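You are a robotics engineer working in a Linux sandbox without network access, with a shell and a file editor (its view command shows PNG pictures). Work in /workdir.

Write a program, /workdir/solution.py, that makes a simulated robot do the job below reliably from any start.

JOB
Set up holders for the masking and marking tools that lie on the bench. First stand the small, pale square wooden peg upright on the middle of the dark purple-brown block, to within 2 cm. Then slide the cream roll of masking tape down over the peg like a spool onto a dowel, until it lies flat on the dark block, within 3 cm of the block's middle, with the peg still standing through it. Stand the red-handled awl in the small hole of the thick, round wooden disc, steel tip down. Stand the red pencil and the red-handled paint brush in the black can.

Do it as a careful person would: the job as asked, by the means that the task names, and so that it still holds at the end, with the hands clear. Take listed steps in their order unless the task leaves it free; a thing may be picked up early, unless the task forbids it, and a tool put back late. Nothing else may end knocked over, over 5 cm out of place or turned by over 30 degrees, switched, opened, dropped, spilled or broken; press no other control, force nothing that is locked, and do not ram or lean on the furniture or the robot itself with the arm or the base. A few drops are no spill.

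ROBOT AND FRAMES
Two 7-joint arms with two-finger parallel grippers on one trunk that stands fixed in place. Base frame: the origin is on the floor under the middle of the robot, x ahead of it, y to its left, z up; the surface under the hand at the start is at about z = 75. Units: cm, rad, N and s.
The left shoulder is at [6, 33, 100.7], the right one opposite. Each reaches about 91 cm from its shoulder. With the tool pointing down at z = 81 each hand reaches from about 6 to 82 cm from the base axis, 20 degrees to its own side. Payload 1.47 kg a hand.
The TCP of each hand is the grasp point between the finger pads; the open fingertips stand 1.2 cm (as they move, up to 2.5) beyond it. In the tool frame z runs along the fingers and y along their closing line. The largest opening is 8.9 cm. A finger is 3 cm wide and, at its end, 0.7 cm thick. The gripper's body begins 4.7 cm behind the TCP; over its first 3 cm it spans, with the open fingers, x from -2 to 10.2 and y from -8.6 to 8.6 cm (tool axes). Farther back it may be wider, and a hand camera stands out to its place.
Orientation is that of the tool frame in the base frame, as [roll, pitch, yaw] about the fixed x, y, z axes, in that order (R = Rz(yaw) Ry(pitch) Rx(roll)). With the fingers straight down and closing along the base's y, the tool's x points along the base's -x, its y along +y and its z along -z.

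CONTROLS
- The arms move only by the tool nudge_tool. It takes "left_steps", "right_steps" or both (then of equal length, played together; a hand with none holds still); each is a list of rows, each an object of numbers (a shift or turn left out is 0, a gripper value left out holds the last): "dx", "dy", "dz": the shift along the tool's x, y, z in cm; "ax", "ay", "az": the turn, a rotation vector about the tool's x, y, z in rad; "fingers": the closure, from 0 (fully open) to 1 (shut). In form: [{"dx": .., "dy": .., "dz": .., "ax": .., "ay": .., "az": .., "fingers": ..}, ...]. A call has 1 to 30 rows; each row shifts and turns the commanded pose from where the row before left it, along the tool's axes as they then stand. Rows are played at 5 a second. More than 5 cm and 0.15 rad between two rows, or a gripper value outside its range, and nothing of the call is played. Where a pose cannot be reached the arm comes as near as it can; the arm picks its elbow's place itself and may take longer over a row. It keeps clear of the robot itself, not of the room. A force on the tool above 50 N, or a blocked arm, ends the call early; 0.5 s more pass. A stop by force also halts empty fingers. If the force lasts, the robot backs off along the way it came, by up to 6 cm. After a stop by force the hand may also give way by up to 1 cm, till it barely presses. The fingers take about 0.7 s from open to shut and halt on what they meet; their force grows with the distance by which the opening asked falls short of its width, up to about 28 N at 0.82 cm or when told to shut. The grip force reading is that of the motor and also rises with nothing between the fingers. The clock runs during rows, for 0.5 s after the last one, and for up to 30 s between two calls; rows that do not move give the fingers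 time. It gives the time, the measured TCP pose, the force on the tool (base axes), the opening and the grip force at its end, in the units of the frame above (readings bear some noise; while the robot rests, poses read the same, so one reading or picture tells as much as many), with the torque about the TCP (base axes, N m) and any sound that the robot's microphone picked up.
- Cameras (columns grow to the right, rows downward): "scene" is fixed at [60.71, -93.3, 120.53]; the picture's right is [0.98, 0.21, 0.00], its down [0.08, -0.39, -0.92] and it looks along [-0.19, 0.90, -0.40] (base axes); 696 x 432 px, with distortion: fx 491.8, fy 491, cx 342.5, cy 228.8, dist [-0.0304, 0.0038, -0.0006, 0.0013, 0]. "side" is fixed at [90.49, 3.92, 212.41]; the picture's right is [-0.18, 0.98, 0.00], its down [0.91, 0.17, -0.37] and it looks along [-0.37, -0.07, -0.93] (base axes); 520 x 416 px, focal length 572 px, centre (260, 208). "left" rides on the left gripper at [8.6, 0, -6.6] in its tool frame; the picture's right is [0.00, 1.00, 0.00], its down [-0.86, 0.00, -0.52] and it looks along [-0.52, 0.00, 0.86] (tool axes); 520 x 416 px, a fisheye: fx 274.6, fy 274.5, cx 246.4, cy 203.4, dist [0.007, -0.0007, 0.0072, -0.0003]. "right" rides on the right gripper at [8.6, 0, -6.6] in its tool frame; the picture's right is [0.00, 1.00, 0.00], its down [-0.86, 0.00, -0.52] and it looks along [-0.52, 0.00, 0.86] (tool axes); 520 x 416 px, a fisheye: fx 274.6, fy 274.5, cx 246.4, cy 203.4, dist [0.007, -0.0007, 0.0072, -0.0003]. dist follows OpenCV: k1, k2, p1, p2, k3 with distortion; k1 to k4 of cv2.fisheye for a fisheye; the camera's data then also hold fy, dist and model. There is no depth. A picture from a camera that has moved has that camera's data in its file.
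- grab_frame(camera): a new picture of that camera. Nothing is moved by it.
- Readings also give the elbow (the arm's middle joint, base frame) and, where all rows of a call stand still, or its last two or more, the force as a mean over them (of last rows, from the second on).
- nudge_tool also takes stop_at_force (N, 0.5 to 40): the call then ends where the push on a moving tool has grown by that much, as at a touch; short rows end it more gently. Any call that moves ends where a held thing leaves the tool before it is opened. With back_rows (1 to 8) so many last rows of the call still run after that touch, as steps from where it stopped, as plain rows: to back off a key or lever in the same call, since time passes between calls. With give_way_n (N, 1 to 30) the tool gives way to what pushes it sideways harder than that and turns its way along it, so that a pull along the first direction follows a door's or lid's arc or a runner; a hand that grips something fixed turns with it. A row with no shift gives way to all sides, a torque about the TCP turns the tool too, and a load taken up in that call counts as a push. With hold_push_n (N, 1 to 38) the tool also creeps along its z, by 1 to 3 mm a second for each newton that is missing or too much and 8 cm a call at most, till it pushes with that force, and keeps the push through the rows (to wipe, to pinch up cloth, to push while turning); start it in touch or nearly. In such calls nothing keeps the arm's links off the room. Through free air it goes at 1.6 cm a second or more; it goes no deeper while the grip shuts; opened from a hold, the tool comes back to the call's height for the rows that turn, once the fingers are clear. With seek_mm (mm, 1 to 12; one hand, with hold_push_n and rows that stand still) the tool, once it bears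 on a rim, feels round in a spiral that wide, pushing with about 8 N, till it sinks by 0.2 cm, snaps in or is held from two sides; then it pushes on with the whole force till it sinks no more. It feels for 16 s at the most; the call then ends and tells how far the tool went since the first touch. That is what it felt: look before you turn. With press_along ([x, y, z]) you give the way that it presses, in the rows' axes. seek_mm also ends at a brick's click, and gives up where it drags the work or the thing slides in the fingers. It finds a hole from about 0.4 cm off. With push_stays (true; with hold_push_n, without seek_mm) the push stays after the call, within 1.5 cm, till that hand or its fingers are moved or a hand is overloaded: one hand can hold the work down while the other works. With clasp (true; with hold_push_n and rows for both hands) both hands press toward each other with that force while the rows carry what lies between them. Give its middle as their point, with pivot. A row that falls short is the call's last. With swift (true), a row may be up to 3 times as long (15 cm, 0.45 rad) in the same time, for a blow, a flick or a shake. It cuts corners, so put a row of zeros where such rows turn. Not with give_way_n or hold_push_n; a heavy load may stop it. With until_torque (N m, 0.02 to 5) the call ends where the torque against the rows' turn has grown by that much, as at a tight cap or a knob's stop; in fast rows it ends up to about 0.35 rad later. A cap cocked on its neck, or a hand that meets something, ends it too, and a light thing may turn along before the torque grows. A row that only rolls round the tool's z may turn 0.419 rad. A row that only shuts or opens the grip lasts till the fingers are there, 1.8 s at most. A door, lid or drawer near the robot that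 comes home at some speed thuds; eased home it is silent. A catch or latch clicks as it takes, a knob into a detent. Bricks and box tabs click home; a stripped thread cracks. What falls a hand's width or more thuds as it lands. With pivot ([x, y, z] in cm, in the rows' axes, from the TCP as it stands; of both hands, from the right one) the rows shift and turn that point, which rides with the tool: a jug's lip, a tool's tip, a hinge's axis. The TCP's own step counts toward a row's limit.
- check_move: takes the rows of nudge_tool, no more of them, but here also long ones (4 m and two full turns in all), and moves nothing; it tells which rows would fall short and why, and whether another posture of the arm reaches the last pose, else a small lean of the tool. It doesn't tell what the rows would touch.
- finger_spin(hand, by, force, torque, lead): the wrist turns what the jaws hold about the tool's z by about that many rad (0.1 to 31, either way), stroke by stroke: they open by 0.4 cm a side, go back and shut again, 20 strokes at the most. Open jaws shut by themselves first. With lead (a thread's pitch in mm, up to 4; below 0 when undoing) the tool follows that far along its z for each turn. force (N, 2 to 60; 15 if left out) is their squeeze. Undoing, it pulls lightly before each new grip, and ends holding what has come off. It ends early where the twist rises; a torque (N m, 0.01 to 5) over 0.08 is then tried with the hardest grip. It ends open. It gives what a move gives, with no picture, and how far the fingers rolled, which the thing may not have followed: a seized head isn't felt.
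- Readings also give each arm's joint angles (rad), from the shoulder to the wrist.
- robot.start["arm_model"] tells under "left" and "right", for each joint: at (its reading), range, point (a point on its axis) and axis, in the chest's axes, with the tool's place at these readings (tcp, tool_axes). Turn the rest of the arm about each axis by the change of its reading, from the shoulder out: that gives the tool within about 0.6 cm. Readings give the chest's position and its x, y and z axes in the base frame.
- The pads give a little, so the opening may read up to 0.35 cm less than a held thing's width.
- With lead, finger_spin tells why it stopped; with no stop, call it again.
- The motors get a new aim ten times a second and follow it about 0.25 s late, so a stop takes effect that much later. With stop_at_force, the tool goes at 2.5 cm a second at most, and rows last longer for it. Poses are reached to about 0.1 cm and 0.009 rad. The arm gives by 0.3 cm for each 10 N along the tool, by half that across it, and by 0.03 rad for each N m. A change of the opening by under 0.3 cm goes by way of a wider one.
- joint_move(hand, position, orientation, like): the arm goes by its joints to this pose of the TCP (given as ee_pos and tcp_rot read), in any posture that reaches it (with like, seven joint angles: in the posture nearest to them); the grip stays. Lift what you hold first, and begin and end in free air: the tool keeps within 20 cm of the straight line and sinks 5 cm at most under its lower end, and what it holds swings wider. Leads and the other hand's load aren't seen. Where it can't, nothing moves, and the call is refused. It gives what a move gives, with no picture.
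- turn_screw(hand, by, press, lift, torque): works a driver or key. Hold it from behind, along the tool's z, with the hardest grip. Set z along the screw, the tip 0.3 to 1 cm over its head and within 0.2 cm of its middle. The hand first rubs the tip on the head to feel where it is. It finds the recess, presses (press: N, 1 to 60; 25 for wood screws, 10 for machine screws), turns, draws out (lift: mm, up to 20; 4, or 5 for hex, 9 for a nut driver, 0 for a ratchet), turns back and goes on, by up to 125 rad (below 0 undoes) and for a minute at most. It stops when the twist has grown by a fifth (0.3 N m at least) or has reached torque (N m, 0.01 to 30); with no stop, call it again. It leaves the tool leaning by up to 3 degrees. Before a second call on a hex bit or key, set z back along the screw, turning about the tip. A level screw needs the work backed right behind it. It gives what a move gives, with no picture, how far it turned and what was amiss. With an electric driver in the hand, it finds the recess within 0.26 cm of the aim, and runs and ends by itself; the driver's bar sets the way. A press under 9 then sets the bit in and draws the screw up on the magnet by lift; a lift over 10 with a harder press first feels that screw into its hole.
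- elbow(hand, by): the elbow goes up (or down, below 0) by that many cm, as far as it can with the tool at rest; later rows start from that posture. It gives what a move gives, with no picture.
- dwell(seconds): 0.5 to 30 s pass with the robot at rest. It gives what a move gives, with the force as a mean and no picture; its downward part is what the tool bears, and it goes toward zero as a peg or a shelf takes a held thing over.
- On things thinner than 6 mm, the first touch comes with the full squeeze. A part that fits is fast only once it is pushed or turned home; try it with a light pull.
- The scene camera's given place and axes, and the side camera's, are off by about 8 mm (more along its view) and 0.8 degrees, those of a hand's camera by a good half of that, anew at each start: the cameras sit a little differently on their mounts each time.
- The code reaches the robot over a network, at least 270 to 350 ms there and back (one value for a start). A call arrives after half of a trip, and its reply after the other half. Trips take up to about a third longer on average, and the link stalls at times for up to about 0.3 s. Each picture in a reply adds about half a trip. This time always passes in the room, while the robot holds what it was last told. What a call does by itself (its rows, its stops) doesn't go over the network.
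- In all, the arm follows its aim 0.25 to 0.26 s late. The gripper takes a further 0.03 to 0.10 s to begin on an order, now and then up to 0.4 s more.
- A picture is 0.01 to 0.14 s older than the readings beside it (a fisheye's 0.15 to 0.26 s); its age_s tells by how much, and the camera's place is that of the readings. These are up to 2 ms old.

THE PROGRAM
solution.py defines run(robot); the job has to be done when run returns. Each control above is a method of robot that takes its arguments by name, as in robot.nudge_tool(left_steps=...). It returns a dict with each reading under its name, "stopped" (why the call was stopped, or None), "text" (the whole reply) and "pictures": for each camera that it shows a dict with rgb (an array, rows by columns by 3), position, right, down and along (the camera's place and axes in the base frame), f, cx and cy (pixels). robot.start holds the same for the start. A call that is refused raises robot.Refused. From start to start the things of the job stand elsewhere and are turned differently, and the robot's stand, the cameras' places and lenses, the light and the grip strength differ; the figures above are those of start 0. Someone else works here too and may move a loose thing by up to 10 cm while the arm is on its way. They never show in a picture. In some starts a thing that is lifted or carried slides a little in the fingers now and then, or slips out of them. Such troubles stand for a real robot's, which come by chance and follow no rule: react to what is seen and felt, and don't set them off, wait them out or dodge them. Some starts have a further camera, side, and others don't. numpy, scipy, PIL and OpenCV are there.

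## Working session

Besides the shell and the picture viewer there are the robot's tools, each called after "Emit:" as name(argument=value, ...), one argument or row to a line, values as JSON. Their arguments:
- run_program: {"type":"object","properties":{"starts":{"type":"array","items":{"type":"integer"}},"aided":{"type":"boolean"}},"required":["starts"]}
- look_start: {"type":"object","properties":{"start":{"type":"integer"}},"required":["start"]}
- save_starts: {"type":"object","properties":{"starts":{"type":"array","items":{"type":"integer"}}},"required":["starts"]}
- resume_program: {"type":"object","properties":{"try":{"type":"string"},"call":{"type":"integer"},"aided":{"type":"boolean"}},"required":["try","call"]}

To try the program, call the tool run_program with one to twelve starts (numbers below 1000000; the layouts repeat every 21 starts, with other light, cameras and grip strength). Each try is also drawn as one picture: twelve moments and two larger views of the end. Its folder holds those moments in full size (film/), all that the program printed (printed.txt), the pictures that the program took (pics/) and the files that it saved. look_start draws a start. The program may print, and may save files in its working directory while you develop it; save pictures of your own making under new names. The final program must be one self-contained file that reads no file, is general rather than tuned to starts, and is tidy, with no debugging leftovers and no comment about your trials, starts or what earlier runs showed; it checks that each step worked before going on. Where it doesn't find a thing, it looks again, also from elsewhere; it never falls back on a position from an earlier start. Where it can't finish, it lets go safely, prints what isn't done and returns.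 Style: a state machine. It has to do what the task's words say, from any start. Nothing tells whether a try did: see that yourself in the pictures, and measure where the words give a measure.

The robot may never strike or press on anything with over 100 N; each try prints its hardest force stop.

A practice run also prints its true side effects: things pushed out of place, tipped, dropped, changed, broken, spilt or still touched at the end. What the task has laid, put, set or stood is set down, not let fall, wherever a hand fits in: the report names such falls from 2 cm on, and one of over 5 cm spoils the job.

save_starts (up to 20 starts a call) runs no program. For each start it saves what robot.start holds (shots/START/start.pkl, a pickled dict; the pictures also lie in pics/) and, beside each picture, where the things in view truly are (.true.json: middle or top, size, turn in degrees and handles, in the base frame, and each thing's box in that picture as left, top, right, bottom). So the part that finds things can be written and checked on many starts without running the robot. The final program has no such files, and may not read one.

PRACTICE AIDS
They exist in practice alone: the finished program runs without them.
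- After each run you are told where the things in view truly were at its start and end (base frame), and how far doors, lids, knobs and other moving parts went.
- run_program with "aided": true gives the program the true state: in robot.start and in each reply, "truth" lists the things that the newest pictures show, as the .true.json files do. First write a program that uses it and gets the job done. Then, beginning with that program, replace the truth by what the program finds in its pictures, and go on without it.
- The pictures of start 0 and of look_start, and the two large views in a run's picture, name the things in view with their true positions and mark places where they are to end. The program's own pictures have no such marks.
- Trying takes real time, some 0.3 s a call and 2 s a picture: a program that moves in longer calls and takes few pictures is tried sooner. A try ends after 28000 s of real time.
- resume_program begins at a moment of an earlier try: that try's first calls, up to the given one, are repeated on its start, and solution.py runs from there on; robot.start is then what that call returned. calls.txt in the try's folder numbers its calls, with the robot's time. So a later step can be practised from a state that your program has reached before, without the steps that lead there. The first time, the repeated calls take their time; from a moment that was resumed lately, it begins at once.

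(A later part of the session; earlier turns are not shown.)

```bash
cd /workdir/dev; cat parts/70_planner* parts/80_steps*
```

```text
# ------------------------------------------------------------------------------------ planning

TRAVEL = 0.35  # the cost of a radian of joint travel


def other_side(side):
    return SIDES[side == "left"]


def sphere_gaps(a, a_radii, b, b_radii):
    """For each row of spheres a, the least gap to the spheres b."""
    return (norm(a[..., :, None, :] - b[..., None, :, :]) - a_radii[:, None] - b_radii).min((-1, -2))


def crowding(room):
    """The cost of having so little room."""
    return 6 * np.exp(-room / 0.8) if room > 0.15 else np.inf


@dataclass
class Load:
    """A thing in a hand; the grip is its pose in the tool's frame."""
    side: str
    thing: Thing
    grip: np.ndarray

    @property
    def cloud(self):
        return placed(self.grip, self.thing.shape.cloud)


@dataclass
class Options:
    """Ways that an arm can follow, the postures in which they begin, and their costs."""
    ways: np.ndarray
    joints: np.ndarray
    costs: np.ndarray

    def cheapest_from(self, joints):
        costs = self.costs + TRAVEL * norm(self.joints - joints)
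        best = np.argmin(costs)
        return self.ways[best], self.joints[best], costs[best]


@dataclass
class Plan:
    """How a thing is to be picked up, and where that is expected to bring it."""
    side: str
    hold: object
    options: Options
    cost: float
    outcome: np.ndarray


class Planner:
    def __init__(self, body, bench):
        self.body, self.bench = body, bench

    def hand_room(self, way, opening, *left_out):
        """How much room the hand has along a way; below 0 it would hit something."""
        points, spare = hand_cloud(round(opening, 1), 0.7)
        hand = placed(way, points)
        if (hand[..., 2] - 1.5 * spare).min() < BENCH - 0.15:
            return -1.0
        return (self.bench.clearance(hand, *left_out) - spare).min()

    def load_room(self, way, load, *left_out):
        carried = placed(way, load.cloud)
        carried = np.linspace(carried[:-1], carried[1:], 4)
        return self.bench.clearance(carried, load.thing, *left_out).min() + 0.1

    def arm_room(self, side, spheres):
        """How much room the arm has from the bench, from what stands there and from itself."""
        forearm, radii = spheres[:, Arm.FOREARM], Arm.RADII
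        room = np.minimum(self.bench.clearance(forearm, *self.carried_by(side)),
                          forearm[..., 2] - BENCH)
        return np.minimum((room - radii[Arm.FOREARM]).min(1),
                          sphere_gaps(spheres[:, Arm.HAND], radii[Arm.HAND],
                                      spheres[:, Arm.UPPER_ARM], radii[Arm.UPPER_ARM]))

    def carried_by(self, side):
        load = self.body.load
        return [load.thing] if load and load.side == side else []

    def taken_by_other(self, side):
        """Spheres around the other arm and, if it has a load, where it may go down with it."""
        other = other_side(side)
        spheres = self.body.arms[other].spheres(self.body.joints(other)[None])[1][0]
        drops = (0, 8, 16) if self.carried_by(other) else (0,)
        return np.vstack([spheres - drop * Z for drop in drops]), np.tile(Arm.RADII, len(drops))

    def room(self, side, joints):
        """How much room an arm with all that it holds has in each posture, as things stand."""
        tool, spheres = self.body.arms[side].spheres(joints)
        others = self.taken_by_other(side)
        points = placed(tool, hand_cloud(round(self.body.opening(side), 1), 1.5)[0])
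        rooms = [self.arm_room(side, spheres), sphere_gaps(spheres, Arm.RADII, *others)]
        if self.carried_by(side):
            carried = placed(tool, self.body.load.cloud[::3])
            points = np.hstack([points, carried])
            rooms.append(sphere_gaps(carried, np.zeros(1), *others))
        rooms += [self.bench.clearance(points, *self.carried_by(side)).min(1),
                  points[..., 2].min(1) - BENCH]
        return np.min(rooms, 0)

    def options(self, side, ways_and_costs):
        """The postures from which the arm can follow some of these ways, or None."""
        if not ways_and_costs:
            return None
        arm, (ways, costs) = self.body.arms[side], map(np.array, zip(*ways_and_costs))
        wrists = ways[:, -1, :3, 3] - 24.7 * ways[:, -1, :3, 2]
        costs = np.where(norm(wrists - arm.pivots[1]) < 72, costs, np.inf)
        chosen = np.argsort(costs)[:min(60, np.isfinite(costs).sum())]
        if not len(chosen):
            return None
        seeds = arm.seeds(ways[chosen, 0], self.body.joints(side))
        index = np.repeat(chosen, seeds.shape[1])
        first, fine = arm.solve(ways[index, 0], seeds.reshape(-1, 7), 26, 18)
        joints, strain = first, 0
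        for goals in np.moveaxis(ways[index], 1, 0):
            further, reached = arm.solve(goals, joints, 6)
            room = self.arm_room(side, arm.spheres(further)[1])
            fine &= reached & (room > 1) & (np.abs(further - joints).max(1) < 0.9)
            strain = np.maximum(strain, arm.strain(further) + norm(further - joints)
                                + 2 * np.exp(-np.maximum(room, 0) / 3))
            joints = further
        if not fine.any():
            return None
        return Options(ways[index[fine]], first[fine], (costs[index] + strain)[fine])

    def pick_ways(self, thing, hold):
        """Ways of the tool from a hover by a close look to the grip, and their costs."""
        ways = []
        for grip in thing.pose @ hold.tools:
            if grip[2, 2] < -0.5:
                lowest = placed(grip, hand_cloud(round(hold.opening, 1), 0.7)[0])[:, 2].min()
                close = raised(grip, max(thing.top + 1.5 - lowest, 3))
                way = np.array([raised(close, 4) @ shift(z=-7), close, grip])
                load = Load(None, thing, inv(grip) @ thing.pose)
                room = min(self.hand_room(way, hold.opening, thing), self.load_room(way[:2], load) + 0.5)
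                ways.append((way, crowding(room)))
        return ways

    def place_ways(self, step, load, width):
        """Ways of the tool from a hover by the holder's mouth to the goal, and their costs."""
        ways, opening = [], width + step.leeway
        for entry, goal, cost in step.targets(load.grip):
            way = np.array([raised(entry, 5), entry, goal]) @ inv(load.grip)
            room = self.hand_room(way, opening, load.thing, step.brushed)
            if room > 0:
                room = min(room, self.load_room(way, load, step.holder, step.brushed))
            ways.append((way, cost + crowding(room)))
        return ways

    def can_pick(self, step):
        return any(self.options(side, ways) for hold in step.holds()
                   for ways in [self.pick_ways(step.thing, hold)] for side in SIDES)

    def transfer(self, step):
        """The cheapest plan for one arm to pick up the step's thing and put it down, or None."""
        ranked = [(hold.cost + min(cost for _, cost in ways), hold, ways) for hold in step.holds()
                  if (ways := self.pick_ways(step.thing, hold))]
        plans, bound = [], np.inf
        for rank, hold, ways in sorted(ranked, key=lambda entry: entry[0]):
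            if rank >= bound or len(plans) > 4:
                break
            picks = {side: options for side in SIDES if (options := self.options(side, ways))}
            load = Load(None, step.thing, inv(hold.tools[0]))
            ways = self.place_ways(step, load, hold.width) if picks else []
            for side, pick in picks.items():
                place = self.options(side, ways)
                if place:
                    onward = TRAVEL * cdist(pick.joints, place.joints) + place.costs
                    pick.costs += onward.min(1) + hold.cost
                    _, joints, cost = pick.cheapest_from(self.body.joints(side))
                    outcome = place.cheapest_from(joints)[0][-1] @ load.grip
                    plans.append(Plan(side, hold, pick, cost, outcome))
                    bound = min(bound, cost - 2.5)
        return min(plans, key=lambda plan: plan.cost, default=None)

    def route(self, side, goal):
        """Postures that lead the arm to the goal through free air, or None. A load is kept low
        and over the bench if that can be done."""
        arm, start = self.body.arms[side], self.body.joints(side)
        ends = np.array([start, goal])
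        rooms = self.room(side, ends)
        if rooms[1] < 0.5:
            return None
        margin = min(3.0, rooms.min() - 0.3)
        places = arm.forward(ends)[0][:, :3, 3]

        def free(joints, leeway):
            place = arm.forward(joints)[0][:, :3, 3]
            low = np.minimum(places.min(0), (36, 99, 999)) - leeway * np.array([0.3, 1, 1])
            within = ((place > low) & (place < places.max(0) + leeway)).all(1)
            return within & (self.room(side, joints) > margin)

        for leeway in (12, 22, 50) if self.carried_by(side) else (25, 50):
            blend, noise = RANDOM.random((600, 1)), RANDOM.normal(size=(600, 7))
            nodes = start + blend * (goal - start) + noise * RANDOM.random((600, 1)) * leeway / 35
            nodes = np.clip(nodes, arm.low + 0.35, arm.high - 0.35)
            nodes = np.vstack([ends, nodes[free(nodes, leeway)][:120]])
            lengths, checked = cdist(nodes, nodes) + 0.3, set()
            while len(checked) < 150:
                costs, before = dijkstra(lengths, indices=1, return_predecessors=True)
                if np.isinf(costs[0]):
                    break
                path = [0]
                while path[-1] != 1:
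                    path.append(before[path[-1]])
                for i, j in set(zip(path, path[1:])) - checked:
                    checked.add((i, j))
                    between = np.linspace(nodes[i], nodes[j], int(lengths[i, j] / 0.06))
                    if not free(between, leeway).all():
                        lengths[i, j] = lengths[j, i] = np.inf
                if np.isfinite(lengths[path[:-1], path[1:]]).all():
                    return nodes[path]
        return None

    def go(self, side, options):
        """Bring the arm to the beginning of a cheap one of the ways. Returns that way, or None."""
        for _ in range(4):
            way, goal, cost = options.cheapest_from(self.body.joints(side))
            route = self.route(side, goal) if np.isfinite(cost) else None
            if route is not None:
                for before, after in zip(route, route[1:]):
                    count = int(np.abs(after - before).max() / 1.2) + 2
                    for joints in np.linspace(before, after, count)[1:]:
                        self.body.swing(side, joints)
                return way
            options.costs[norm(options.joints - goal) < 0.8] = np.inf
        return None

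    def go_to_any(self, side, poses, costs):
        """Go to a cheap one of the tool poses that the arm can take. Tells whether there is one."""
        order = np.argsort(costs)[:np.isfinite(costs).sum()]
        for first in range(0, len(order), 60):
            options = self.options(side, [(poses[i, None], costs[i]) for i in order[first:first + 60]])
            if options:
                options.costs += np.where(self.room(side, options.joints) > 3, 0, np.inf)
                if self.go(side, options) is not None:
                    return True
        return False

    def park(self, side):
        sign = self.body.arms[side].sign
        if sign * self.body.tool(side)[1, 3] < 50 or self.body.tool(side)[2, 3] < 103:
            poses = np.array([shift(30, 53 * sign, 108) @ turn(Z, yaw) @ POINTING_DOWN
                              for yaw in range(0, 360, 30)])
            self.go_to_any(side, poses, np.zeros(len(poses)))

    def aim_camera(self, side, focus, wish, *subjects):
        """Bring a hand's camera to where it has a free sight of a point of these things. The
        wish gives a cost for each direction from the point to the camera. Tells if it could."""
        poses, eyes = [], []
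        for azimuth, elevation, distance in product(range(0, 360, 20), (20, 35, 55, 75), (27, 34, 42)):
            bearing = frame(focus) @ turn(Z, azimuth) @ turn(Y, -elevation) @ shift(distance)
            for roll in (0, 60, -60, 130, -130):
                camera = bearing @ turn(Y, -90) @ turn(Z, 90 + roll) @ turn(X, -15)
                poses.append(camera @ inv(CAMERA))
                eyes.append(camera[:3, 3])
        poses, eyes = np.array(poses), np.array(eyes)
        sights = focus + (eyes - focus)[:, None] * np.linspace(0.25, 1, 12)[:, None]
        others, hands = self.taken_by_other(side), placed(poses, Arm.ON_TOOL)
        free = ((self.bench.clearance(sights, *subjects).min(1) > 1.5)
                & (sphere_gaps(sights[:, 2:], np.zeros(1), *others) > 0)
                & (sphere_gaps(hands, Arm.RADII[-6:], *others) > 3)
                & (np.minimum(self.bench.clearance(hands), hands[..., 2] - BENCH)
                   > Arm.RADII[-6:] + 2).all(1))
        reach = norm(hands[:, 0] - self.body.arms[side].pivots[1])
        costs = (wish(unit(eyes - focus)) + norm(eyes - focus) / 10 + np.abs(reach - 45) / 25
                 + poses[:, 2, 2])
        return self.go_to_any(side, poses, np.where(free & (reach < 70), costs, np.inf))
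# ------------------------------------------------------------------------ holds and the steps

@dataclass
class Hold:
    """A way to grip a thing: tool poses in its frame that differ only by its symmetry."""
    tools: np.ndarray
    width: float
    opening: float
    cost: float


def peg_holds():
    for (quarter, width), pitch, depth, gap in product(((0, 4.1), (90, 3.8)), (0, 25, -25, 50, -50),
                                                       (0, 1.2), (3.2, 1.6)):
        tool = turn(Z, quarter) @ shift(z=1.9) @ POINTING_DOWN @ turn(Y, pitch) @ shift(z=-depth)
        tools = [turn(X, flip) @ turn(Z, yaw) @ tool for flip, yaw in product((0, 180), repeat=2)]
        yield Hold(np.array(tools), width, width + gap, abs(pitch) / 25 + depth + 2 / gap)


def tape_holds(shape):
    """The wall is pinched with a corner of the fingers, and the hand leans along the wall so
    that it passes beside the peg."""
    depth = 1.6
    for lean, sense in product((55, 48), (1, -1)):
        behind, ahead = depth * np.tan(np.radians(lean)) ** np.array([1, -1])
        inner = np.sqrt(shape.bore ** 2 - ((behind + ahead) / 2) ** 2)
        width = shape.radius - inner
        corner = shift(inner + width / 2, sense * (behind - ahead) / 2, shape.top - depth)
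        tool = (corner @ turn(Z, -90 * sense) @ POINTING_DOWN @ turn(Y, lean)
                @ shift(1.5, 0, -fingertip(width)))
        tools = [turn(Z, yaw) @ tool for yaw in range(0, 360, 15)]
        yield Hold(np.array(tools), width, width + 2.0, (55 - lean) / 7)


def rod_holds(shape, places):
    """The fingertips reach nearly as deep as the rod's underside, at these places from its head."""
    leans = ((0, 0), (12, 0), (25, 0), (0, 6), (0, -6))
    for place, (pitch, roll), flip, gap in product(places, leans, (0, 180), (1.8, 1.0)):
        x = place - shape.length / 2
        width, thickness = 2 * shape.section(np.linspace(x - 1.5, x + 1.5, 7)).max(0)[1:]
        low = 0.1 - thickness / 2 + 1.5 * np.sin(np.radians(pitch + abs(roll)))
        tool = (shift(x + 0.7 * np.sign(pitch), 0, low) @ POINTING_DOWN @ turn(X, roll)
                @ turn(Y, -pitch) @ turn(Z, flip) @ shift(z=-fingertip(width)))
        yield Hold(tool[None], width, width + gap, pitch / 6 + abs(roll) / 4 + flip / 90
                   + 1.5 / gap + abs(place - places[0]) / 2)


class Step:
    """Put a thing in its place on a holder.

    holds()         the ways to grip the thing for this
    targets(grip)   for a thing so gripped, rows of (pose just over the holder, final pose, cost)
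    achieved()      whether the thing is in its place, by the poses last seen
    """

    leeway = 2.0  # how much wider the fingers open to let go
    aim = 0.25  # how exactly the thing is to hang over its place
    play = RESTING  # how it may settle once it is let go
    brushed = None  # a thing that the hand passes too closely to keep a margin

    def __init__(self, words, thing, holder):
        self.words, self.thing, self.holder = words, thing, holder
        self.guide = holder

    @property
    def foot(self):
        return min(self.thing.cloud, key=lambda point: point[2])

    def offset(self):
        return norm((self.thing.position - self.holder.position)[:2])

    def sits_flat(self):
        return abs(self.thing.pose[2, 2]) > 0.985 and abs(self.thing.bottom - self.holder.top) < 0.8

    def guesses(self):
        """Poses in which the thing may have come to rest after it was let go."""
        return self.thing.pose[None]


class StandPeg(Step):
    def holds(self):
        return peg_holds()

    def targets(self, grip):
        upright = turn(X, 180 * (inv(grip)[2, 2] > 0))
        goal = resting(self.thing.shape, self.holder.top, upright)
        for yaw in range(0, 360, 15):
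            pose = shift(*self.holder.position[:2]) @ turn(Z, yaw) @ goal
            yield raised(pose, 2), pose, 0

    def achieved(self):
        return self.sits_flat() and self.offset() < 1.8


class ThreadTape(Step):
    leeway, aim = 0.75, 0.1

    def __init__(self, words, thing, holder, peg):
        super().__init__(words, thing, holder)
        self.guide = self.brushed = peg

    def holds(self):
        return tape_holds(self.thing.shape)

    def targets(self, grip):
        """A face of the peg is to be towards the inner finger. On the way down the roll moves
        over a little more, to make room for the finger's links."""
        tool, peg = inv(grip), self.guide
        sense = np.sign(np.cross(tool[:3, 3], tool[:3, 2])[2])
        pinch = tool[:3, 1] * dot(tool[:3, 1], tool[:3, 3])
        facing = turn(Z, -np.degrees(np.arctan2(pinch[1], pinch[0])))
        yaw = np.degrees(np.arctan2(peg.pose[1, 0], peg.pose[0, 0]))
        for face, skew in product(range(0, 360, 90), (12, 0, 24)):
            centre = shift(*peg.position[:2]) @ turn(Z, yaw + face + sense * skew)
            yield (centre @ shift(0.4, -0.1 * sense) @ resting(self.thing.shape, peg.top + 1, facing),
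                   centre @ shift(0.72, -0.33 * sense)
                   @ resting(self.thing.shape, self.holder.top, facing), abs(skew - 12) / 10 + face % 180 / 150)

    def achieved(self):
        threaded = norm((self.thing.position - self.guide.position)[:2]) < 2
        return self.sits_flat() and self.offset() < 2.8 and threaded


class StandAwl(Step):
    leeway, aim, play = 1.6, 0.06, LOOSE

    def holds(self):
        return rod_holds(self.thing.shape, (2.7, 1.7, 4.2))

    def targets(self, grip):
        disc = self.holder
        for yaw in range(0, 360, 15):
            upright = shift(*disc.position[:2]) @ turn(Z, yaw) @ turn(Y, 90)
            yield (resting(self.thing.shape, disc.top + 0.7, upright),
                   resting(self.thing.shape, disc.bottom + disc.shape.floor, upright), 0)

    def achieved(self):
        return (self.thing.pose[2, 0] < -0.94 and self.foot[2] < self.holder.top - 1.2
                and norm((self.foot - self.holder.position)[:2]) < 0.8)


class StandInCan(Step):
    leeway, play = 1.6, LOOSE

    def __init__(self, words, thing, holder, either_end):
        super().__init__(words, thing, holder)
        self.either_end = either_end

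    def holds(self):
        yield from rod_holds(self.thing.shape, (2.5, 1.6))
        if self.either_end:
            for hold in rod_holds(self.thing.shape, (2.7,)):
                yield Hold(turn(Z, 180) @ hold.tools, hold.width, hold.opening, hold.cost + 1)

    def leaning(self, lean, head_up):
        """The rod's pose as it stands on the origin and leans towards -x."""
        return turn(Y, 90 - lean) @ shift(-self.thing.shape.length / 2) @ turn(Z, 180 * (not head_up))

    def targets(self, grip):
        """The rod already leans away from the hand, so that it tips only a little when let go."""
        shape, can = self.thing.shape, self.holder
        floor = can.bottom + can.shape.floor
        for yaw, (lean, forth), aside in product(range(0, 360, 20),
                                                 ((18, 1.5), (8, 0), (0, -2.2), (0, 2.2)),
                                                 (0, -1.4, 1.4)):
            attitude = self.leaning(lean, inv(grip)[0, 3] < 0)
            goal = (shift(*can.position[:2]) @ turn(Z, yaw) @ shift(forth, aside)
                    @ resting(shape, floor, attitude))
            room = can.distance(placed(raised(goal, 1), shape.cloud)).min()
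            if room > 0.5:
                yield raised(goal, can.top + 1.5 - floor), goal, (18 - lean) / 12 + 1 / room

    def guesses(self):
        can = self.holder
        floor = can.bottom + can.shape.floor + 0.3
        poses = [self.thing.pose]
        for yaw, lean, aside in product(range(0, 360, 8), (12, 20, 27, 33), (-2, -1, 0, 1, 2)):
            forth = (can.top - floor) * np.tan(np.radians(lean)) - np.sqrt(15 - aside ** 2)
            poses.append(shift(*can.position[:2], floor) @ turn(Z, yaw) @ shift(forth, aside)
                         @ self.leaning(lean, self.thing.pose[2, 0] < 0.5))
        return np.array(poses)

    def achieved(self):
        return (abs(self.thing.pose[2, 0]) > 0.7 and self.foot[2] < self.holder.bottom + 3
                and norm((self.foot - self.holder.position)[:2]) < self.holder.shape.radius + 0.5)


class SetAside(Step):
    """Lay a thing that is in the way, or hard to get at, on a free part of the bench."""

    def __init__(self, thing, bench):
        super().__init__(f"set the {thing.name} aside", thing, None)
        self.bench = bench
        shape, cells = thing.shape, bench.cells[::4, ::4][bench.flat[::4, ::4]]
        cells = cells[(np.abs(cells[:, 0] - 46) < 16) & (np.abs(cells[:, 1]) < 46)]
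        poses = np.array([shift(*cell[:2]) @ turn(Z, yaw) @ resting(shape, BENCH)
                          for cell in cells for yaw in range(0, 360, 45)])
        clouds = placed(poses, shape.cloud[::4])
        rows, columns = np.moveaxis(np.rint(clouds - bench.cells[0, 0]).astype(int), -1, 0)[:2]
        room = bench.clearance(clouds, thing).min(1) * bench.flat[rows, columns].all(1)
        costs = 20 / np.clip(room, 0.1, 10) + norm(poses[:, :3, 3] - thing.position) / 15
        self.places = [(raised(poses[i], 2), poses[i], costs[i]) for i in np.argsort(costs)[:24]]

    def holds(self):
        shape = self.thing.shape
        if isinstance(shape, Rod):
            return rod_holds(shape, (4.5, 2.5, 6.5, 9, 12))
        return peg_holds() if isinstance(shape, Box) else tape_holds(shape)

    def targets(self, grip):
        return self.places

    def achieved(self):
        return True
```

```bash
cd /workdir/dev; cat parts/90_job* debug.py
```

```text
# ------------------------------------------------------------------------- the state machine

# Where the left camera looks down from, as (x, y, yaw in degrees); the right one mirrors it.
SURVEY_SPOTS = ((37, 7, 0), (35, 22, 40), (39, 37, 80), (53, 41, 125), (66, 34, 160),
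                (66, 18, 160), (52, 14, 120), (50, 27, 100))
SETBACKS_PER_STEP = 8


class State(Enum):
    SURVEY = auto()
    CHOOSE = auto()
    APPROACH = auto()
    GRASP = auto()
    CARRY = auto()
    ALIGN = auto()
    LOWER = auto()
    RELEASE = auto()
    INSPECT = auto()
    RECOVER = auto()
    GIVE_UP = auto()
    FINISH = auto()
    END = auto()


class Job:
    """Each state is a method that returns the next state; a Setback leads to RECOVER."""

    def __init__(self, robot):
        self.body, self.bench = Body(robot), Bench()
        self.planner = Planner(self.body, self.bench)
        peg, block, can = (self.bench[name] for name in ("peg", "block", "can"))
        self.steps = [
            StandPeg("stand the peg on the block", peg, block),
            ThreadTape("slide the tape over the peg", self.bench["tape"], block, peg),
            StandAwl("stand the awl in the disc", self.bench["awl"], self.bench["disc"]),
            StandInCan("stand the pencil in the can", self.bench["pencil"], can, True),
            StandInCan("stand the brush in the can", self.bench["brush"], can, False)]
        self.step = self.plan = self.way = self.place = None
        self.setbacks, self.picks = Counter(), Counter()
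        self.surveys = 0

    def run(self):
        state = State.SURVEY
        while state is not State.END:
            try:
                state = getattr(self, state.name.lower())()
            except Setback as setback:
                print(f"{state.name}: {setback}")
                self.setbacks[self.step and self.step.thing] += 1
                if state in (State.GIVE_UP, State.FINISH):
                    state = State.END
                elif max(self.setbacks.values()) > SETBACKS_PER_STEP:
                    state = State.GIVE_UP
                else:
                    state = State.RECOVER
        undone = [step.words for step in self.steps if not self.is_done(step)]
        print("Not done: " + "; ".join(undone) if undone else "All done.")

    def is_done(self, step):
        held = self.body.load and self.body.load.thing
        things = (step.thing, step.holder, step.guide)
        return (all(thing.pose is not None and thing is not held for thing in things)
                and step.achieved())

    def survey(self):
        """Look over the whole bench with both hands: calibrate, find the things, map the rest."""
        self.surveys += 1
        views = []
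        for side in SIDES:
            self.planner.park(other_side(side))
            self.body.set_opening(side, 0)
            sign = self.body.arms[side].sign
            for x, y, yaw in SURVEY_SPOTS:
                tool = turn(Z, sign * yaw) @ POINTING_DOWN @ turn(Y, 23)
                eye = np.array([x, sign * y + 3 * (sign - 1), 113 + self.surveys])
                tool[:3, 3] = eye - tool[:3, :3] @ CAMERA[:3, 3]
                if self.planner.go_to_any(side, tool[None], np.zeros(1)):
                    views.append(self.body.look(side))
        if self.surveys == 1:
            self.body.mountings = calibrate(views)
            for view in views:
                view.mount(self.body.mountings[view.side])
        settled = [step.thing for step in self.steps if self.is_done(step)]
        wanted = [thing for thing in self.bench.things if thing not in settled]
        for thing in wanted:
            thing.pose = None
        area = ((16, 88), (-66, 60))
        for thing in wanted:
            if not (self.bench.search(thing, views, [resting(thing.shape, BENCH)], area)
                    or self.bench.search_anyhow(thing, views, area)):
                raise Setback(f"the {thing.name} is not to be seen")
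        self.bench.map_clutter(height_map(views))
        return State.CHOOSE

    def choose(self):
        """Plan the first step that is not done, or first move a thing that is in its way."""
        pending = [step for step in self.steps if not self.is_done(step)]
        if not pending:
            return State.FINISH
        self.step, tape = pending[0], self.bench["tape"]
        if isinstance(self.step, StandPeg) and tape.bottom > self.step.holder.top - 1:
            self.step = SetAside(tape, self.bench)
        self.plan = self.planner.transfer(self.step)
        awkward = self.hemmed_in(pending[1:]) if self.plan else self.step.thing
        if awkward:
            aside = SetAside(awkward, self.bench)
            plan = self.planner.transfer(aside)
            if plan:
                self.step, self.plan = aside, plan
        if not self.plan:
            print(f"There seems to be no way to {self.step.words}.")
            return State.SURVEY if self.surveys < 3 else State.GIVE_UP
        self.picks[self.step.thing] += 1
        return State.APPROACH if self.picks[self.step.thing] <= 10 else State.GIVE_UP

    def hemmed_in(self, later_steps):
        """A thing of a later step that could no longer be picked up after the planned one."""
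        thing = self.step.thing
        now, thing.pose = thing.pose, self.plan.outcome
        stuck = [step.thing for step in later_steps if step.thing is not thing
                 and distance_between(step.thing.pose, thing.pose) < 22
                 and not self.planner.can_pick(step)]
        thing.pose = now
        return stuck[0] if stuck else None

    def approach(self):
        """Come down to just over the thing, and look twice on the way for where it now is."""
        side, thing, self.way = self.plan.side, self.step.thing, None
        self.planner.park(other_side(side))
        self.body.set_opening(side, self.plan.hold.opening)
        self.way = self.planner.go(side, self.plan.options)
        if self.way is None:
            raise Setback(f"the {side} arm finds no free way to the {thing.name}")
        for close in (False, True):
            if close and self.body.glide(side, [self.way[1]], touch=5):
                raise Setback(f"the hand met something over the {thing.name}")
            views, before = [self.body.look(side)], thing.pose
            if not self.bench.follow(thing, views):
                raise Setback(f"the {thing.name} is not where it was")
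            self.bench.glance_over(views, thing)
            self.way = thing.pose @ inv(before) @ self.way
            if (distance_between(before, thing.pose) > 1.5 or angle_between(before, thing.pose) > 0.2
                    or self.planner.hand_room(self.way, self.plan.hold.opening, thing) < -0.1):
                self.rise(side)
                return State.CHOOSE
        return State.GRASP

    def grasp(self):
        """Go down on the thing, shut the fingers and lift it."""
        side, thing, hold, goal = self.plan.side, self.step.thing, self.plan.hold, self.way[2]
        touched = self.body.glide(side, [raised(goal, 0.3)], 0.4, touch=4)
        if touched:
            raise Setback(f"the fingers met something at the {thing.name}")
        if isinstance(thing.shape, Rod):
            if self.body.glide(side, [raised(goal, -0.3)], 0.08, touch=2.5):
                self.body.glide(side, [raised(self.body.tool(side), 0.1)])
        else:
            self.body.glide(side, [goal], 0.4, touch=4)
        self.body.set_opening(side, 0)
        self.body.load = Load(side, thing, inv(goal) @ thing.pose)
        self.check_grip()
        self.body.glide(side, [self.way[1]], 0.8)
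        self.body.glide(side, [self.way[0]])
        self.check_grip()
        self.fit_grip([self.body.look(side)])
        return State.CARRY

    def holds_load(self):
        width = self.plan.hold.width
        return max(0.25, 0.6 * width - 0.3) < self.body.opening(self.plan.side) < width + 0.9

    def check_grip(self):
        if not self.holds_load():
            raise Setback(f"the {self.step.thing.name} is not between the fingers")

    def fit_grip(self, views):
        """See how the load sits in the hand. Tells whether it could be made out."""
        load = self.body.load
        tool, matcher = self.body.tool(load.side), self.bench.matcher(load.thing, views)
        for spread in (GRIPPED, 2.5 * GRIPPED):
            pose, score = matcher.refine(load.thing.pose, spread, tool, 300)
            if score > 0.7 * load.thing.sure:
                load.thing.pose, load.grip = pose, inv(tool) @ pose
                return True
        return False

    def carry(self):
        """Bring the load to a hover over its place."""
        load, self.way = self.body.load, None
        self.planner.park(other_side(load.side))
        ways = self.planner.place_ways(self.step, load, self.body.opening(load.side))
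        options = self.planner.options(load.side, ways)
        self.way = options and self.planner.go(load.side, options)
        if self.way is None:
            if isinstance(self.step, SetAside):
                raise Setback(f"there is no place for the {load.thing.name}")
            self.step = SetAside(load.thing, self.bench)
            return State.CARRY
        self.check_grip()
        return State.ALIGN

    def align(self):
        """Watch the load and its holder with both cameras until the one hangs over the other."""
        step, load = self.step, self.body.load
        side, observer = load.side, other_side(load.side)
        if not step.holder:
            self.body.glide(side, [self.way[1]], touch=5)
            return State.LOWER
        grip, guide, across = load.grip, step.guide.pose, self.body.tool(side)[:3, 1]
        relative = inv(guide) @ self.way @ grip
        self.planner.aim_camera(observer, np.r_[step.guide.position[:2], step.guide.top + 3],
                                lambda way: 5 * (1 - np.abs(way @ across)), step.thing, step.guide)
        for attempt in range(6):
            views = [self.body.look(side), self.body.look(observer)]
            if not self.bench.follow(step.guide, views):
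                raise Setback(f"the {step.guide.name} is not where it was")
            self.check_grip()
            if not self.fit_grip(views):
                raise Setback(f"the {step.thing.name} cannot be made out in the hand")
            if (distance_between(guide, step.guide.pose) > 1.5 or angle_between(grip, load.grip) > 0.2
                    or angle_between(guide, step.guide.pose) > 0.2):
                self.rise(side)
                return State.CARRY
            self.way = step.guide.pose @ relative @ inv(load.grip)
            now, wanted = step.thing.cloud, placed(self.way[1], load.cloud)
            lowest = wanted[:, 2] < wanted[:, 2].min() + 1
            if attempt and norm((now - wanted)[lowest, :2].mean(0)) < step.aim * (1 + attempt / 4):
                return State.LOWER
            over = raised(self.way[1], max(self.body.tool(side)[2, 3] - self.way[1][2, 3] - 3, 0))
            if self.body.glide(side, [over, self.way[1]], touch=5):
                raise Setback(f"the {step.thing.name} met something over its place")
        raise Setback(f"the {step.thing.name} does not come to hang over its place")

    def lower(self):
        """Go down until the load bears on something; that has to be at the expected height."""
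        side, goal = self.plan.side, self.way[2]
        self.place = goal @ self.body.load.grip
        touched = (self.body.glide(side, [raised(goal, 0.7)], 0.3, touch=3)
                   or self.body.glide(side, [raised(goal, -0.7)], 0.1, touch=3))
        self.check_grip()
        short = self.body.tool(side)[2, 3] - goal[2, 3]
        if short > 1.0:
            raise Setback(f"the {self.step.thing.name} stopped {short:.1f} cm over its place")
        if not touched and not (self.fit_grip([self.body.look(hand) for hand in SIDES])
                                and self.step.achieved()):
            raise Setback(f"the {self.step.thing.name} did not come to bear on anything")
        return State.RELEASE

    def release(self):
        side, load, self.body.load = self.plan.side, self.body.load, None
        load.thing.pose = self.place
        self.body.set_opening(side, self.body.opening(side) + self.step.leeway)
        self.body.glide(side, [raised(self.body.tool(side), 2.5)], 0.4)
        self.rise(side)
        return State.INSPECT

    def rise(self, side):
        """Go straight up to the height of the hover."""
        tool = self.body.tool(side)
        if self.way is not None and tool[2, 3] < self.way[0][2, 3] - 0.5:
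            self.body.glide(side, [raised(tool, self.way[0][2, 3] - tool[2, 3])])

    def inspect(self):
        """Find out where the step's thing has come to be, looking from more and more sides."""
        step, views = self.step, []
        thing = step.thing
        focus = np.r_[thing.position[:2], min(thing.position[2], BENCH + 8)]
        side = SIDES[int(focus[1] < 0)]
        self.planner.park(other_side(side))
        for _ in range(4):
            used = np.array([unit(view.eye - focus) for view in views] or [-Z])
            self.planner.aim_camera(side, focus, lambda way: 8 * np.maximum(way @ used.T, 0).max(1) ** 4
                                    + 8 * np.abs(way[:, 2] - 0.85), thing, step.holder, step.guide)
            views.append(self.body.look(side))
            if len(views) > 1 and self.locate(step, views, focus):
                print(f"{step.words}: {'done' if step.achieved() else 'not done'}")
                return State.CHOOSE
        return State.SURVEY if self.surveys < 3 else State.GIVE_UP

    def locate(self, step, views, focus):
        thing = step.thing
        for other in dict.fromkeys((step.holder, step.guide)):
            if other:
                self.bench.follow(other, views)
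        matcher, guesses = self.bench.matcher(thing, views), step.guesses()
        pose, score = matcher.refine(guesses[np.argmax(matcher.score(guesses))], step.play, tries=200)
        if score > 0.75 * thing.sure:
            thing.pose = pose
            if step.achieved():
                return True
        return self.bench.search_anyhow(thing, views, around(focus, 28))

    def recover(self):
        """Get the hand clear, then go on with the load or look for the thing."""
        if not self.plan or any(thing.pose is None for thing in self.bench.things):
            return State.SURVEY if self.surveys < 3 else State.GIVE_UP
        side = self.plan.side
        if self.body.load and not self.holds_load():
            self.body.load = None
            self.body.set_opening(side, max(self.plan.hold.opening, self.body.opening(side) + 1))
        self.rise(side)
        return State.CARRY if self.body.load else State.INSPECT

    def give_up(self):
        """Lay down what is still held, and clear the hands."""
        if self.body.load and self.holds_load():
            self.rise(self.plan.side)
            self.step = SetAside(self.body.load.thing, self.bench)
            for stage in (self.carry, self.align, self.lower, self.release):
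                stage()
        return State.FINISH

    def finish(self):
        for side in SIDES:
            self.planner.park(side)
        return State.END


def run(robot):
    Job(robot).run()
# ================================================================ DEBUG LAYER (development only)
import pickle as _pickle, time as _time, os as _os, traceback as _tb, warnings as _w
_w.simplefilter('ignore')
_NAMES={'upright wood block':'peg','dark wood block':'block','masking tape':'tape','red-handled awl':'awl','bored round plinth':'disc','pencil':'pencil','black can':'can','paint brush':'brush'}
class _D: f=None; truth={}; calls=0; job=None; n=0; t=0
def _log(*a):
    if _D.f: print(f'[{_D.calls} {_D.t:.0f}s]',*a,file=_D.f,flush=True)
def _r(v,n=2): return (np.round(np.asarray(v,float),n)+0).tolist()
def _err(thing,pose=None):
    pose=thing.pose if pose is None else pose
    if pose is None: return 'None'
    s=f'at {_r(pose[:3,3])} x{_r(pose[:3,0])}'
    if not isinstance(thing.shape,Rod): s+=f' z{_r(pose[:3,2])}'
    t=_D.truth.get(thing.name)
    if t: s+=f" | true{_D.calls-t['call']:+d} err {_r(pose[:3,3]-t['centre'])} yaw {t['yaw']} tilt {t['tilt']}"
    return s
class _Tap:
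    def __init__(s,robot):
        s.robot,s.start,s.Refused=robot,robot.start,robot.Refused; s.last=robot.start
        s.out=open('rec.pkl','wb'); _pickle.dump(('start',{k:v for k,v in robot.start.items() if k!='pictures'}),s.out)
    def __getattr__(s,name):
        def call(**k):
            _D.calls+=1
            try: r=getattr(s.robot,name)(**k)
            except s.Refused as e:
                _log('REFUSED',name,str(e)[:300]); raise
            _D.t=r.get('time',_D.t)
            for t in r.get('truth') or []:
                if t['name'] in _NAMES: _D.truth[_NAMES[t['name']]]=dict(t,call=_D.calls)
            if name=='grab_frame':
                _D.pic=r['pictures'][k['camera']]
            else:
                s.last=r
                h=k.get('hand') or ('left' if 'left_steps' in k else 'right'); rows=k.get(h+'_steps',[])
                extra=''
                if name=='joint_move' and 'like' in k: extra=f"dq {np.abs(np.array(r[h+'_joint angles'])-k['like']).max():.2f} q{_r(r[h+'_joint angles'],1)}"
                _log('  ',name[:5],h,len(rows),{a:b for a,b in k.items() if a not in('hand','left_steps','right_steps','position','orientation','like')} or '','p',_r(r[h+'_ee_pos']),'F',_r(r[h+'_wrist_force'],1),'w',r[h+'_grip_width'],extra,
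                     ('STOP '+r['stopped']) if r['stopped'] else '', ('SOUND '+str([l for l in r['text'].split('\n') if 'sound' in l.lower() or 'heard' in l.lower()])) if ('sound' in r['text'].lower() or 'heard' in r['text'].lower()) else '')
            _pickle.dump(('call',_D.calls,name,k,r),s.out); s.out.flush()
            return r
        return call
def _overlay(v,things,focus,size=260):
    im=np.clip(np.exp(v.logs)-10,0,255).astype(np.uint8)[...,::-1].copy(); zoom=2
    im=cv2.resize(im,None,fx=zoom,fy=zoom,interpolation=cv2.INTER_CUBIC)
    for t in things:
        m=Matcher(t.shape,[v],[placed(o.pose,p) for o in things if o is not t for p in o.shape.pieces])
        _,px,_,seen=m.outline(t.pose,*m.sights[0])
        for p,s in zip(px,seen):
            cv2.circle(im,tuple(int(round(a*16)) for a in (p+.5)*zoom-.5),14,(0,255,0) if s else (255,0,0),-1,cv2.LINE_AA,4)
    c=np.clip((v.project(focus)+.5)*zoom,size,np.array(im.shape[1::-1])-size)
    return cv2.getRectSubPix(im,(2*size,2*size),tuple(float(a) for a in c))
def _snap(tag,views,thing,before=None):
    b=_D.job.bench; _D.n+=1; _os.makedirs('ov',exist_ok=True)
    load=_D.job.body.load
    _pickle.dump(('snap',_D.n,tag,[v.call for v in views],thing.name,before,{t.name:t.pose for t in b.things},dict(_D.job.body.mountings),load and (load.side,load.thing.name,load.grip),dict(_D.truth)),_D.tap.out)
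    pose=thing.pose if thing.pose is not None else before
    if pose is not None and len(views)<=4:
        cv2.imwrite(f'ov/{_D.n:03d}_{_D.calls}_{tag}_{thing.name}.jpg',np.hstack([_overlay(v,b.others(),pose[:3,3]) for v in views]))
    return _D.n
def _wrap(cls,name,maker): setattr(cls,name,maker(getattr(cls,name)))
def _look(f):
    def g(s,side):
        v=f(s,side); v.call=_D.calls; return v
    return g
_wrap(Body,'look',_look)
def _refine(f):
    def g(s,*a,**k):
        r=f(s,*a,**k); _D.scores=getattr(_D,'scores',[])+[round(float(r[1]),2)]; return r
    return g
_wrap(Matcher,'refine',_refine)
def _traced(tag,get):
    def maker(f):
        def g(s,*a,**k):
            thing,views=get(s,*a); before=thing.pose; outer=getattr(_D,'scores',[]); _D.scores=[]
            r=f(s,*a,**k); sc=_D.scores; _D.scores=outer+sc
            n=_snap(tag,views,thing,before)
            moved='' if before is None or thing.pose is None else f'moved {_r(thing.pose[:3,3]-before[:3,3])} {np.degrees(angle_between(before,thing.pose)):.1f}deg'
            _log(f' #{n}',tag,thing.name,r,sc if len(sc)<5 else (sc[0],sorted(sc)[-3:]),moved,_err(thing)); return r
        return g
    return maker
_wrap(Bench,'follow',_traced('follow',lambda s,t,v,*a:(t,v)))
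_wrap(Bench,'search',_traced('search',lambda s,t,v,*a:(t,v)))
_wrap(Job,'fit_grip',_traced('grip',lambda s,v,*a:(s.body.load.thing,v)))
_wrap(Job,'locate',_traced('locate',lambda s,st,v,*a:(st.thing,v)))
def _aim(f):
    def g(s,side,focus,*a,**k):
        r=f(s,side,focus,*a,**k); e=(s.body.tool(side)@CAMERA)[:3,3]-focus
        _log(' aim',side,r,f'd {norm(e):.0f} dir {_r(unit(e))}'); return r
    return g
_wrap(Planner,'aim_camera',_aim)
def _state(name):
    def maker(f):
        def g(s,*a):
            t=_time.process_time(); _log('==',name,s.step.words if s.step else '')
            try: r=f(s,*a)
            except Setback as e:
                _log('!! SETBACK',e); raise
            if name=='choose' and s.plan and r is State.APPROACH:
                p=s.plan; w=p.options.cheapest_from(s.body.joints(p.side))[0]; _log(f' plan {s.step.words}: {p.side} hold {p.hold.cost:.1f} cost {p.cost:.1f} open {p.hold.opening:.1f} z {_r(w[-1][:3,2])} room {s.planner.hand_room(w,p.hold.opening,s.step.thing):.1f}')
            if s.body.load and name in('grasp','align'):
                g_=s.body.load.grip; _log(' grip',_r(g_[:3,3]),'x',_r(g_[:3,0]),'z',_r(g_[:3,2]),'goal',_r(s.way[-1][:3,3]))
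            if name=='survey': _pickle.dump(('map',s.bench.clutter.astype(np.float16),s.bench.flat),_D.tap.out)
            if _time.process_time()-t>3: _log(f' cpu {_time.process_time()-t:.0f}')
            return r
        return g
    return maker
for _s in State:
    if hasattr(Job,_s.name.lower()): _wrap(Job,_s.name.lower(),_state(_s.name.lower()))
def print(*a,**k):
    import builtins
    if 'file' in k: return builtins.print(*a,**k)
    _log('PRINT',*a)
    if not str(a[0]).endswith(': done'): builtins.print(str(a[0])[:130])
def run(robot):
    _D.f=open('log.txt','w'); _D.tap=_Tap(robot); _D.job=Job(_D.tap)
    try: _D.job.run()
    except Exception:
        _log(_tb.format_exc()); print('CRASH '+_tb.format_exc()[-120:])
```

```bash
cd /workdir/dev; cat rec.py mock.py data.py brief.py ov.py ed.py
```

```text
"""replay helper: R=Rec('010_start107'); R.view(call), R.snaps[n], R.bench(n)"""
import pickle,sys,glob,warnings; sys.path.insert(0,'/workdir/dev'); warnings.simplefilter('ignore')
from sol import *
import sol
class Rec:
    def __init__(s,name):
        s.dir=glob.glob('/workdir/runs/'+name)[0]; f=open(s.dir+'/rec.pkl','rb'); s.calls={}; s.snaps={}; s.maps=[]; s.reading={}
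        while True:
            try: e=pickle.load(f)
            except EOFError: break
            if e[0]=='start': s.start=last=e[1]
            elif e[0]=='call':
                s.calls[e[1]]=e[2:]
                if e[2]!='grab_frame': last=e[4]
                s.reading[e[1]]=last
            elif e[0]=='snap': s.snaps[e[1]]=dict(zip(('tag','calls','name','before','poses','mountings','load','truth'),e[2:]))
            else: s.maps.append(e[1:])
        s.mountings=list(s.snaps.values())[-1]['mountings'] if s.snaps else None
    def body(s,call):
        class Rb:
            start=s.start
            def grab_frame(_,camera): return s.calls[call][2]
        b=Body(Rb()); b.reading=s.reading[call]
        if s.mountings: b.mountings=s.mountings
        return b
    def view(s,call,things=[]):
        v=s.body(call).look(s.calls[call][1]['camera'],things); v.call=call; return v
    def views(s,n): return [s.view(c,s.bench(n).pieces()) for c in s.snaps[n]['calls']]
    def bench(s,n,m=-1):
        b=Bench()
        for t in b.things: t.pose=s.snaps[n]['poses'][t.name]
        if s.maps: b.clutter=s.maps[m][0].astype(float); b.flat=s.maps[m][1]
        return b
    def job(s,n,call,m=-1):
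        class Rb: start=s.start
        j=Job(Rb()); b=s.bench(n,m); j.body.reading=s.reading[call]; j.body.mountings=s.mountings
        for t in j.bench.things: t.pose=b[t.name].pose
        j.bench.clutter,j.bench.flat=b.clutter,b.flat
        l=s.snaps[n]['load']
        if l: j.body.load=Load(l[0],j.bench[l[1]],l[2])
        return j
def showmap(R,n,m,f):
    c=R.maps[m][0].astype(float); h=(c<0).sum(-1)
    im=cv2.applyColorMap(np.clip(h*18,0,255).astype(np.uint8),cv2.COLORMAP_JET); im[R.maps[m][1]&(h==0)]=(90,60,60)
    im=cv2.resize(im,None,fx=6,fy=6,interpolation=cv2.INTER_NEAREST)
    for t in R.bench(n).others():
        for p in t.cloud: cv2.circle(im,(int((p[1]-AREA[1][0]+.5)*6),int((p[0]-AREA[0][0]+.5)*6)),1,(255,255,255),-1)
    return im[::-1,::-1]
from data import *
def cached(s):
    f=f'/tmp/world{s}.pkl'
    if not os.path.exists(f):
        V,T,D=load(s); b=Bench()
        for t in b.things: assert b.search(t,V,[resting(t.shape,BENCH)],((16,88),(-66,60))),t.name
        st={k:v for k,v in D['start'].items() if k!='pictures'}
        pickle.dump(({t.name:t.pose for t in b.things},height_map(V),st),open(f,'wb'))
    return pickle.load(open(f,'rb'))
class Mock:
    class Refused(Exception): pass
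    def __init__(s,start):
        s.start=start; s.r=dict(start); s.arms={h:Arm(h,start) for h in SIDES}; s.travel=0; s.moves=0; s.minroom=9
    def put(s,h,q):
        T=s.arms[h].forward(q[None])[0][0]; s.travel+=np.abs(q-s.r[h+'_joint angles']).max()
        s.minroom=min(s.minroom,np.minimum(q-s.arms[h].low,s.arms[h].high-q).min())
        s.r=dict(s.r); s.r.update({h+'_joint angles':q,h+'_ee_pos':T[:3,3],h+'_tcp_rot':Rotation.from_matrix(T[:3,:3]).as_euler('xyz'),'stopped':None})
    def joint_move(s,hand,position,orientation,like):
        s.moves+=1; s.put(hand,np.array(like)); return s.r
    def nudge_tool(s,left_steps=None,right_steps=None,stop_at_force=None):
        h='left' if left_steps else 'right'; s.r['stopped']=None
        for r in left_steps or right_steps:
            if 'fingers' in r: s.r[h+'_grip_width']=8.88*(1-r['fingers']) or s.shut(); continue
            q=np.array(s.r[h+'_joint angles']); T=s.arms[h].forward(q[None])[0][0]@frame([r['dx'],r['dy'],r['dz']],Rotation.from_rotvec([r['ax'],r['ay'],r['az']]).as_matrix())
            s.put(h,s.arms[h].solve(T[None],q[None],5)[0][0])
            if stop_at_force==3 and r['dx']**2+r['dy']**2+r['dz']**2<.0121 and r is (left_steps or right_steps)[7]: s.r['stopped']='force'; break
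        return s.r
class J(Job):
    def survey(s):
        s.surveys+=1
        for t in s.bench.things: t.pose=s.poses[t.name]
        s.bench.map_clutter(s.heights); return State.CHOOSE
    def fit_grip(s,v): return True
    def locate(s,*a):
        if isinstance(s.step,StandInCan): pass
        return True
    def choose(s):
        t=time.time(); r=super().choose()
        if r is State.SURVEY: print({t.name:t.pose[:3,[0,3]].T.round(1).tolist() for t in s.bench.things}); return State.END
        if r is State.APPROACH:
            p=s.plan; w=p.options.cheapest_from(s.body.joints(p.side))[0]
            print(f'  {s.step.words[:22]:22} {p.side:5} hold {p.hold.cost:.1f} cost {p.cost:.1f} room {s.planner.hand_room(w,p.hold.opening,s.step.thing):.1f} t {time.time()-t:.1f}',end=' ')
        return r
    def release(s):
        l=s.body.load; print('| room %.1f'%min(s.planner.hand_room(s.way,s.body.opening(l.side)+s.step.leeway,l.thing,s.step.brushed),s.planner.load_room(s.way,l,s.step.holder,s.step.brushed)),s.body.joints(l.side).round(1))
        return super().release()
class V0:
    def __init__(s,T): s.eye=(T@CAMERA)[:3,3]
_ac=Planner.aim_camera
def ac(s,side,focus,wish,*a):
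    t=time.time(); r=_ac(s,side,focus,wish,*a)
    if s.body.load:
        e=(s.body.tool(side)@CAMERA)[:3,3]-focus; print(f'obs {r} d{norm(e):.0f} el{np.degrees(np.arcsin(unit(e)[2])):.0f} across {abs(unit(e)@s.body.tool(other_side(side))[:3,1]):.2f} t{time.time()-t:.1f}',end=' ')
    return r
Planner.aim_camera=ac
import warnings; warnings.simplefilter('ignore')
for s in map(int,sys.argv[1:] or STARTS):
    poses,h,st=cached(s); m=Mock(st); j=J(m); j.poses,j.heights=poses,h; m.shut=lambda: j.plan.hold.width
    j.body.look=lambda side: V0(j.body.tool(side)); j.bench.follow=lambda *a: True; j.bench.glance_over=lambda *a: None
    t=time.time(); print(s); j.run(); print(f' time {time.time()-t:.0f} travel {m.travel:.0f} moves {m.moves} joint room {m.minroom:.2f}')
import sys,pickle,os,glob,time; sys.path.insert(0,'/workdir/dev')
import numpy as np, sol
from sol import *
NAMES={'upright wood block':'peg','dark wood block':'block','masking tape':'tape','red-handled awl':'awl','bored round plinth':'disc','pencil':'pencil','black can':'can','paint brush':'brush'}
STARTS=[100,101,103,104,105,107,109,110,114,119,120,121]
def tool(r,s): return frame(r[s+'_ee_pos'],Rotation.from_euler('xyz',r[s+'_tcp_rot']).as_matrix())
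def parts(r):
    return [placed(tool(r,s),prism_points(a,b,1.5)) for s in SIDES for a,b,_ in hand_parts(r[s+'_grip_width'])]
def load(s,run='009',cal=True):
    D=pickle.load(open(f'/workdir/runs/{run}_start{s}/log.pkl','rb')); L=D['log']
    f=f'/tmp/cal_{run}_{s}.pkl'
    if not os.path.exists(f) or not cal:
        V=[View(l['pic'],l['cam'],np.eye(4),parts(l['r'])) for l in L]
        t=time.time(); m=calibrate(V); pickle.dump(m,open(f,'wb'))
        print(s,'cal',round(time.time()-t,1),[np.r_[v[:3,3],np.degrees(Rotation.from_matrix(v[:3,:3]).as_rotvec())].round(2).tolist() for v in m.values()])
    m=pickle.load(open(f,'rb'))
    V=[View(l['pic'],l['cam'],m[l['cam']],parts(l['r'])) for l in L]
    for v,l in zip(V,L): v.rgb=l['pic']['rgb']
    T={t['name']:t for l in L for t in (l['truth'] or [])}
    return V,T,D
import sys,re,glob
for run in sys.argv[1:]:
  for d in sorted(glob.glob(f'/workdir/runs/{run}*')):
    L=open(d+'/log.txt').read().split('\n'); print('#####',d.split('/')[-1],L[-2][:60])
    for l in L:
        m=re.search(r'moved \[(.*?)\] ([\d.]+)deg',l); big=m and (max(abs(float(x)) for x in m[1].split(','))>0.9 or float(m[2])>9) and 'locate' not in l
        stop='STOP' in l and 'changed by as much' not in l
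        dq=re.search(r'dq ([\d.]+)',l); dq=dq and float(dq[1])>0.6
        if big or stop or dq or re.search(r'SETBACK|REFUSED|SOUND|Traceback|Error|aim \w+ False|(grip|locate) \w+ False|PRINT (?!.*: done|All|[A-Z]+:)|== (recover|give_up)|plan set|follow (?!block)\w+ False',l): print(re.sub(r' (x|z)\[.*?\]','',l)[:200])
import sys,glob,cv2,numpy as np
# ov.py RUN n n n ... -> /tmp/m.png
ims=[]
for a in sys.argv[1:]:
    if '_' in a: run=glob.glob('/workdir/runs/'+a)[0]; continue
    f=glob.glob(f'{run}/ov/{int(a):03d}_*')[0]; im=cv2.imread(f)
    for k in range(0,im.shape[1],520):
        t=im[:,k:k+520].copy(); cv2.putText(t,run[-6:]+' '+f.split('/')[-1][:-4],(4,18),0,.55,(0,255,255),2); ims.append(t)
c=min(3,len(ims)) if len(ims)!=4 else 2
while len(ims)%c: ims.append(ims[0]*0)
m=np.vstack([np.hstack(ims[i:i+c]) for i in range(0,len(ims),c)])
if m.shape[1]>1300: m=cv2.resize(m,None,fx=.8,fy=.8,interpolation=cv2.INTER_AREA)
cv2.imwrite('/tmp/m.png',m)
def sub(p,a,b):
    p='/workdir/dev/parts/'+[f for f in __import__('os').listdir('/workdir/dev/parts') if f.startswith(str(p))][0]
    s=open(p).read(); assert s.count(a)==1,(p,s.count(a),a); open(p,'w').write(s.replace(a,b))
```

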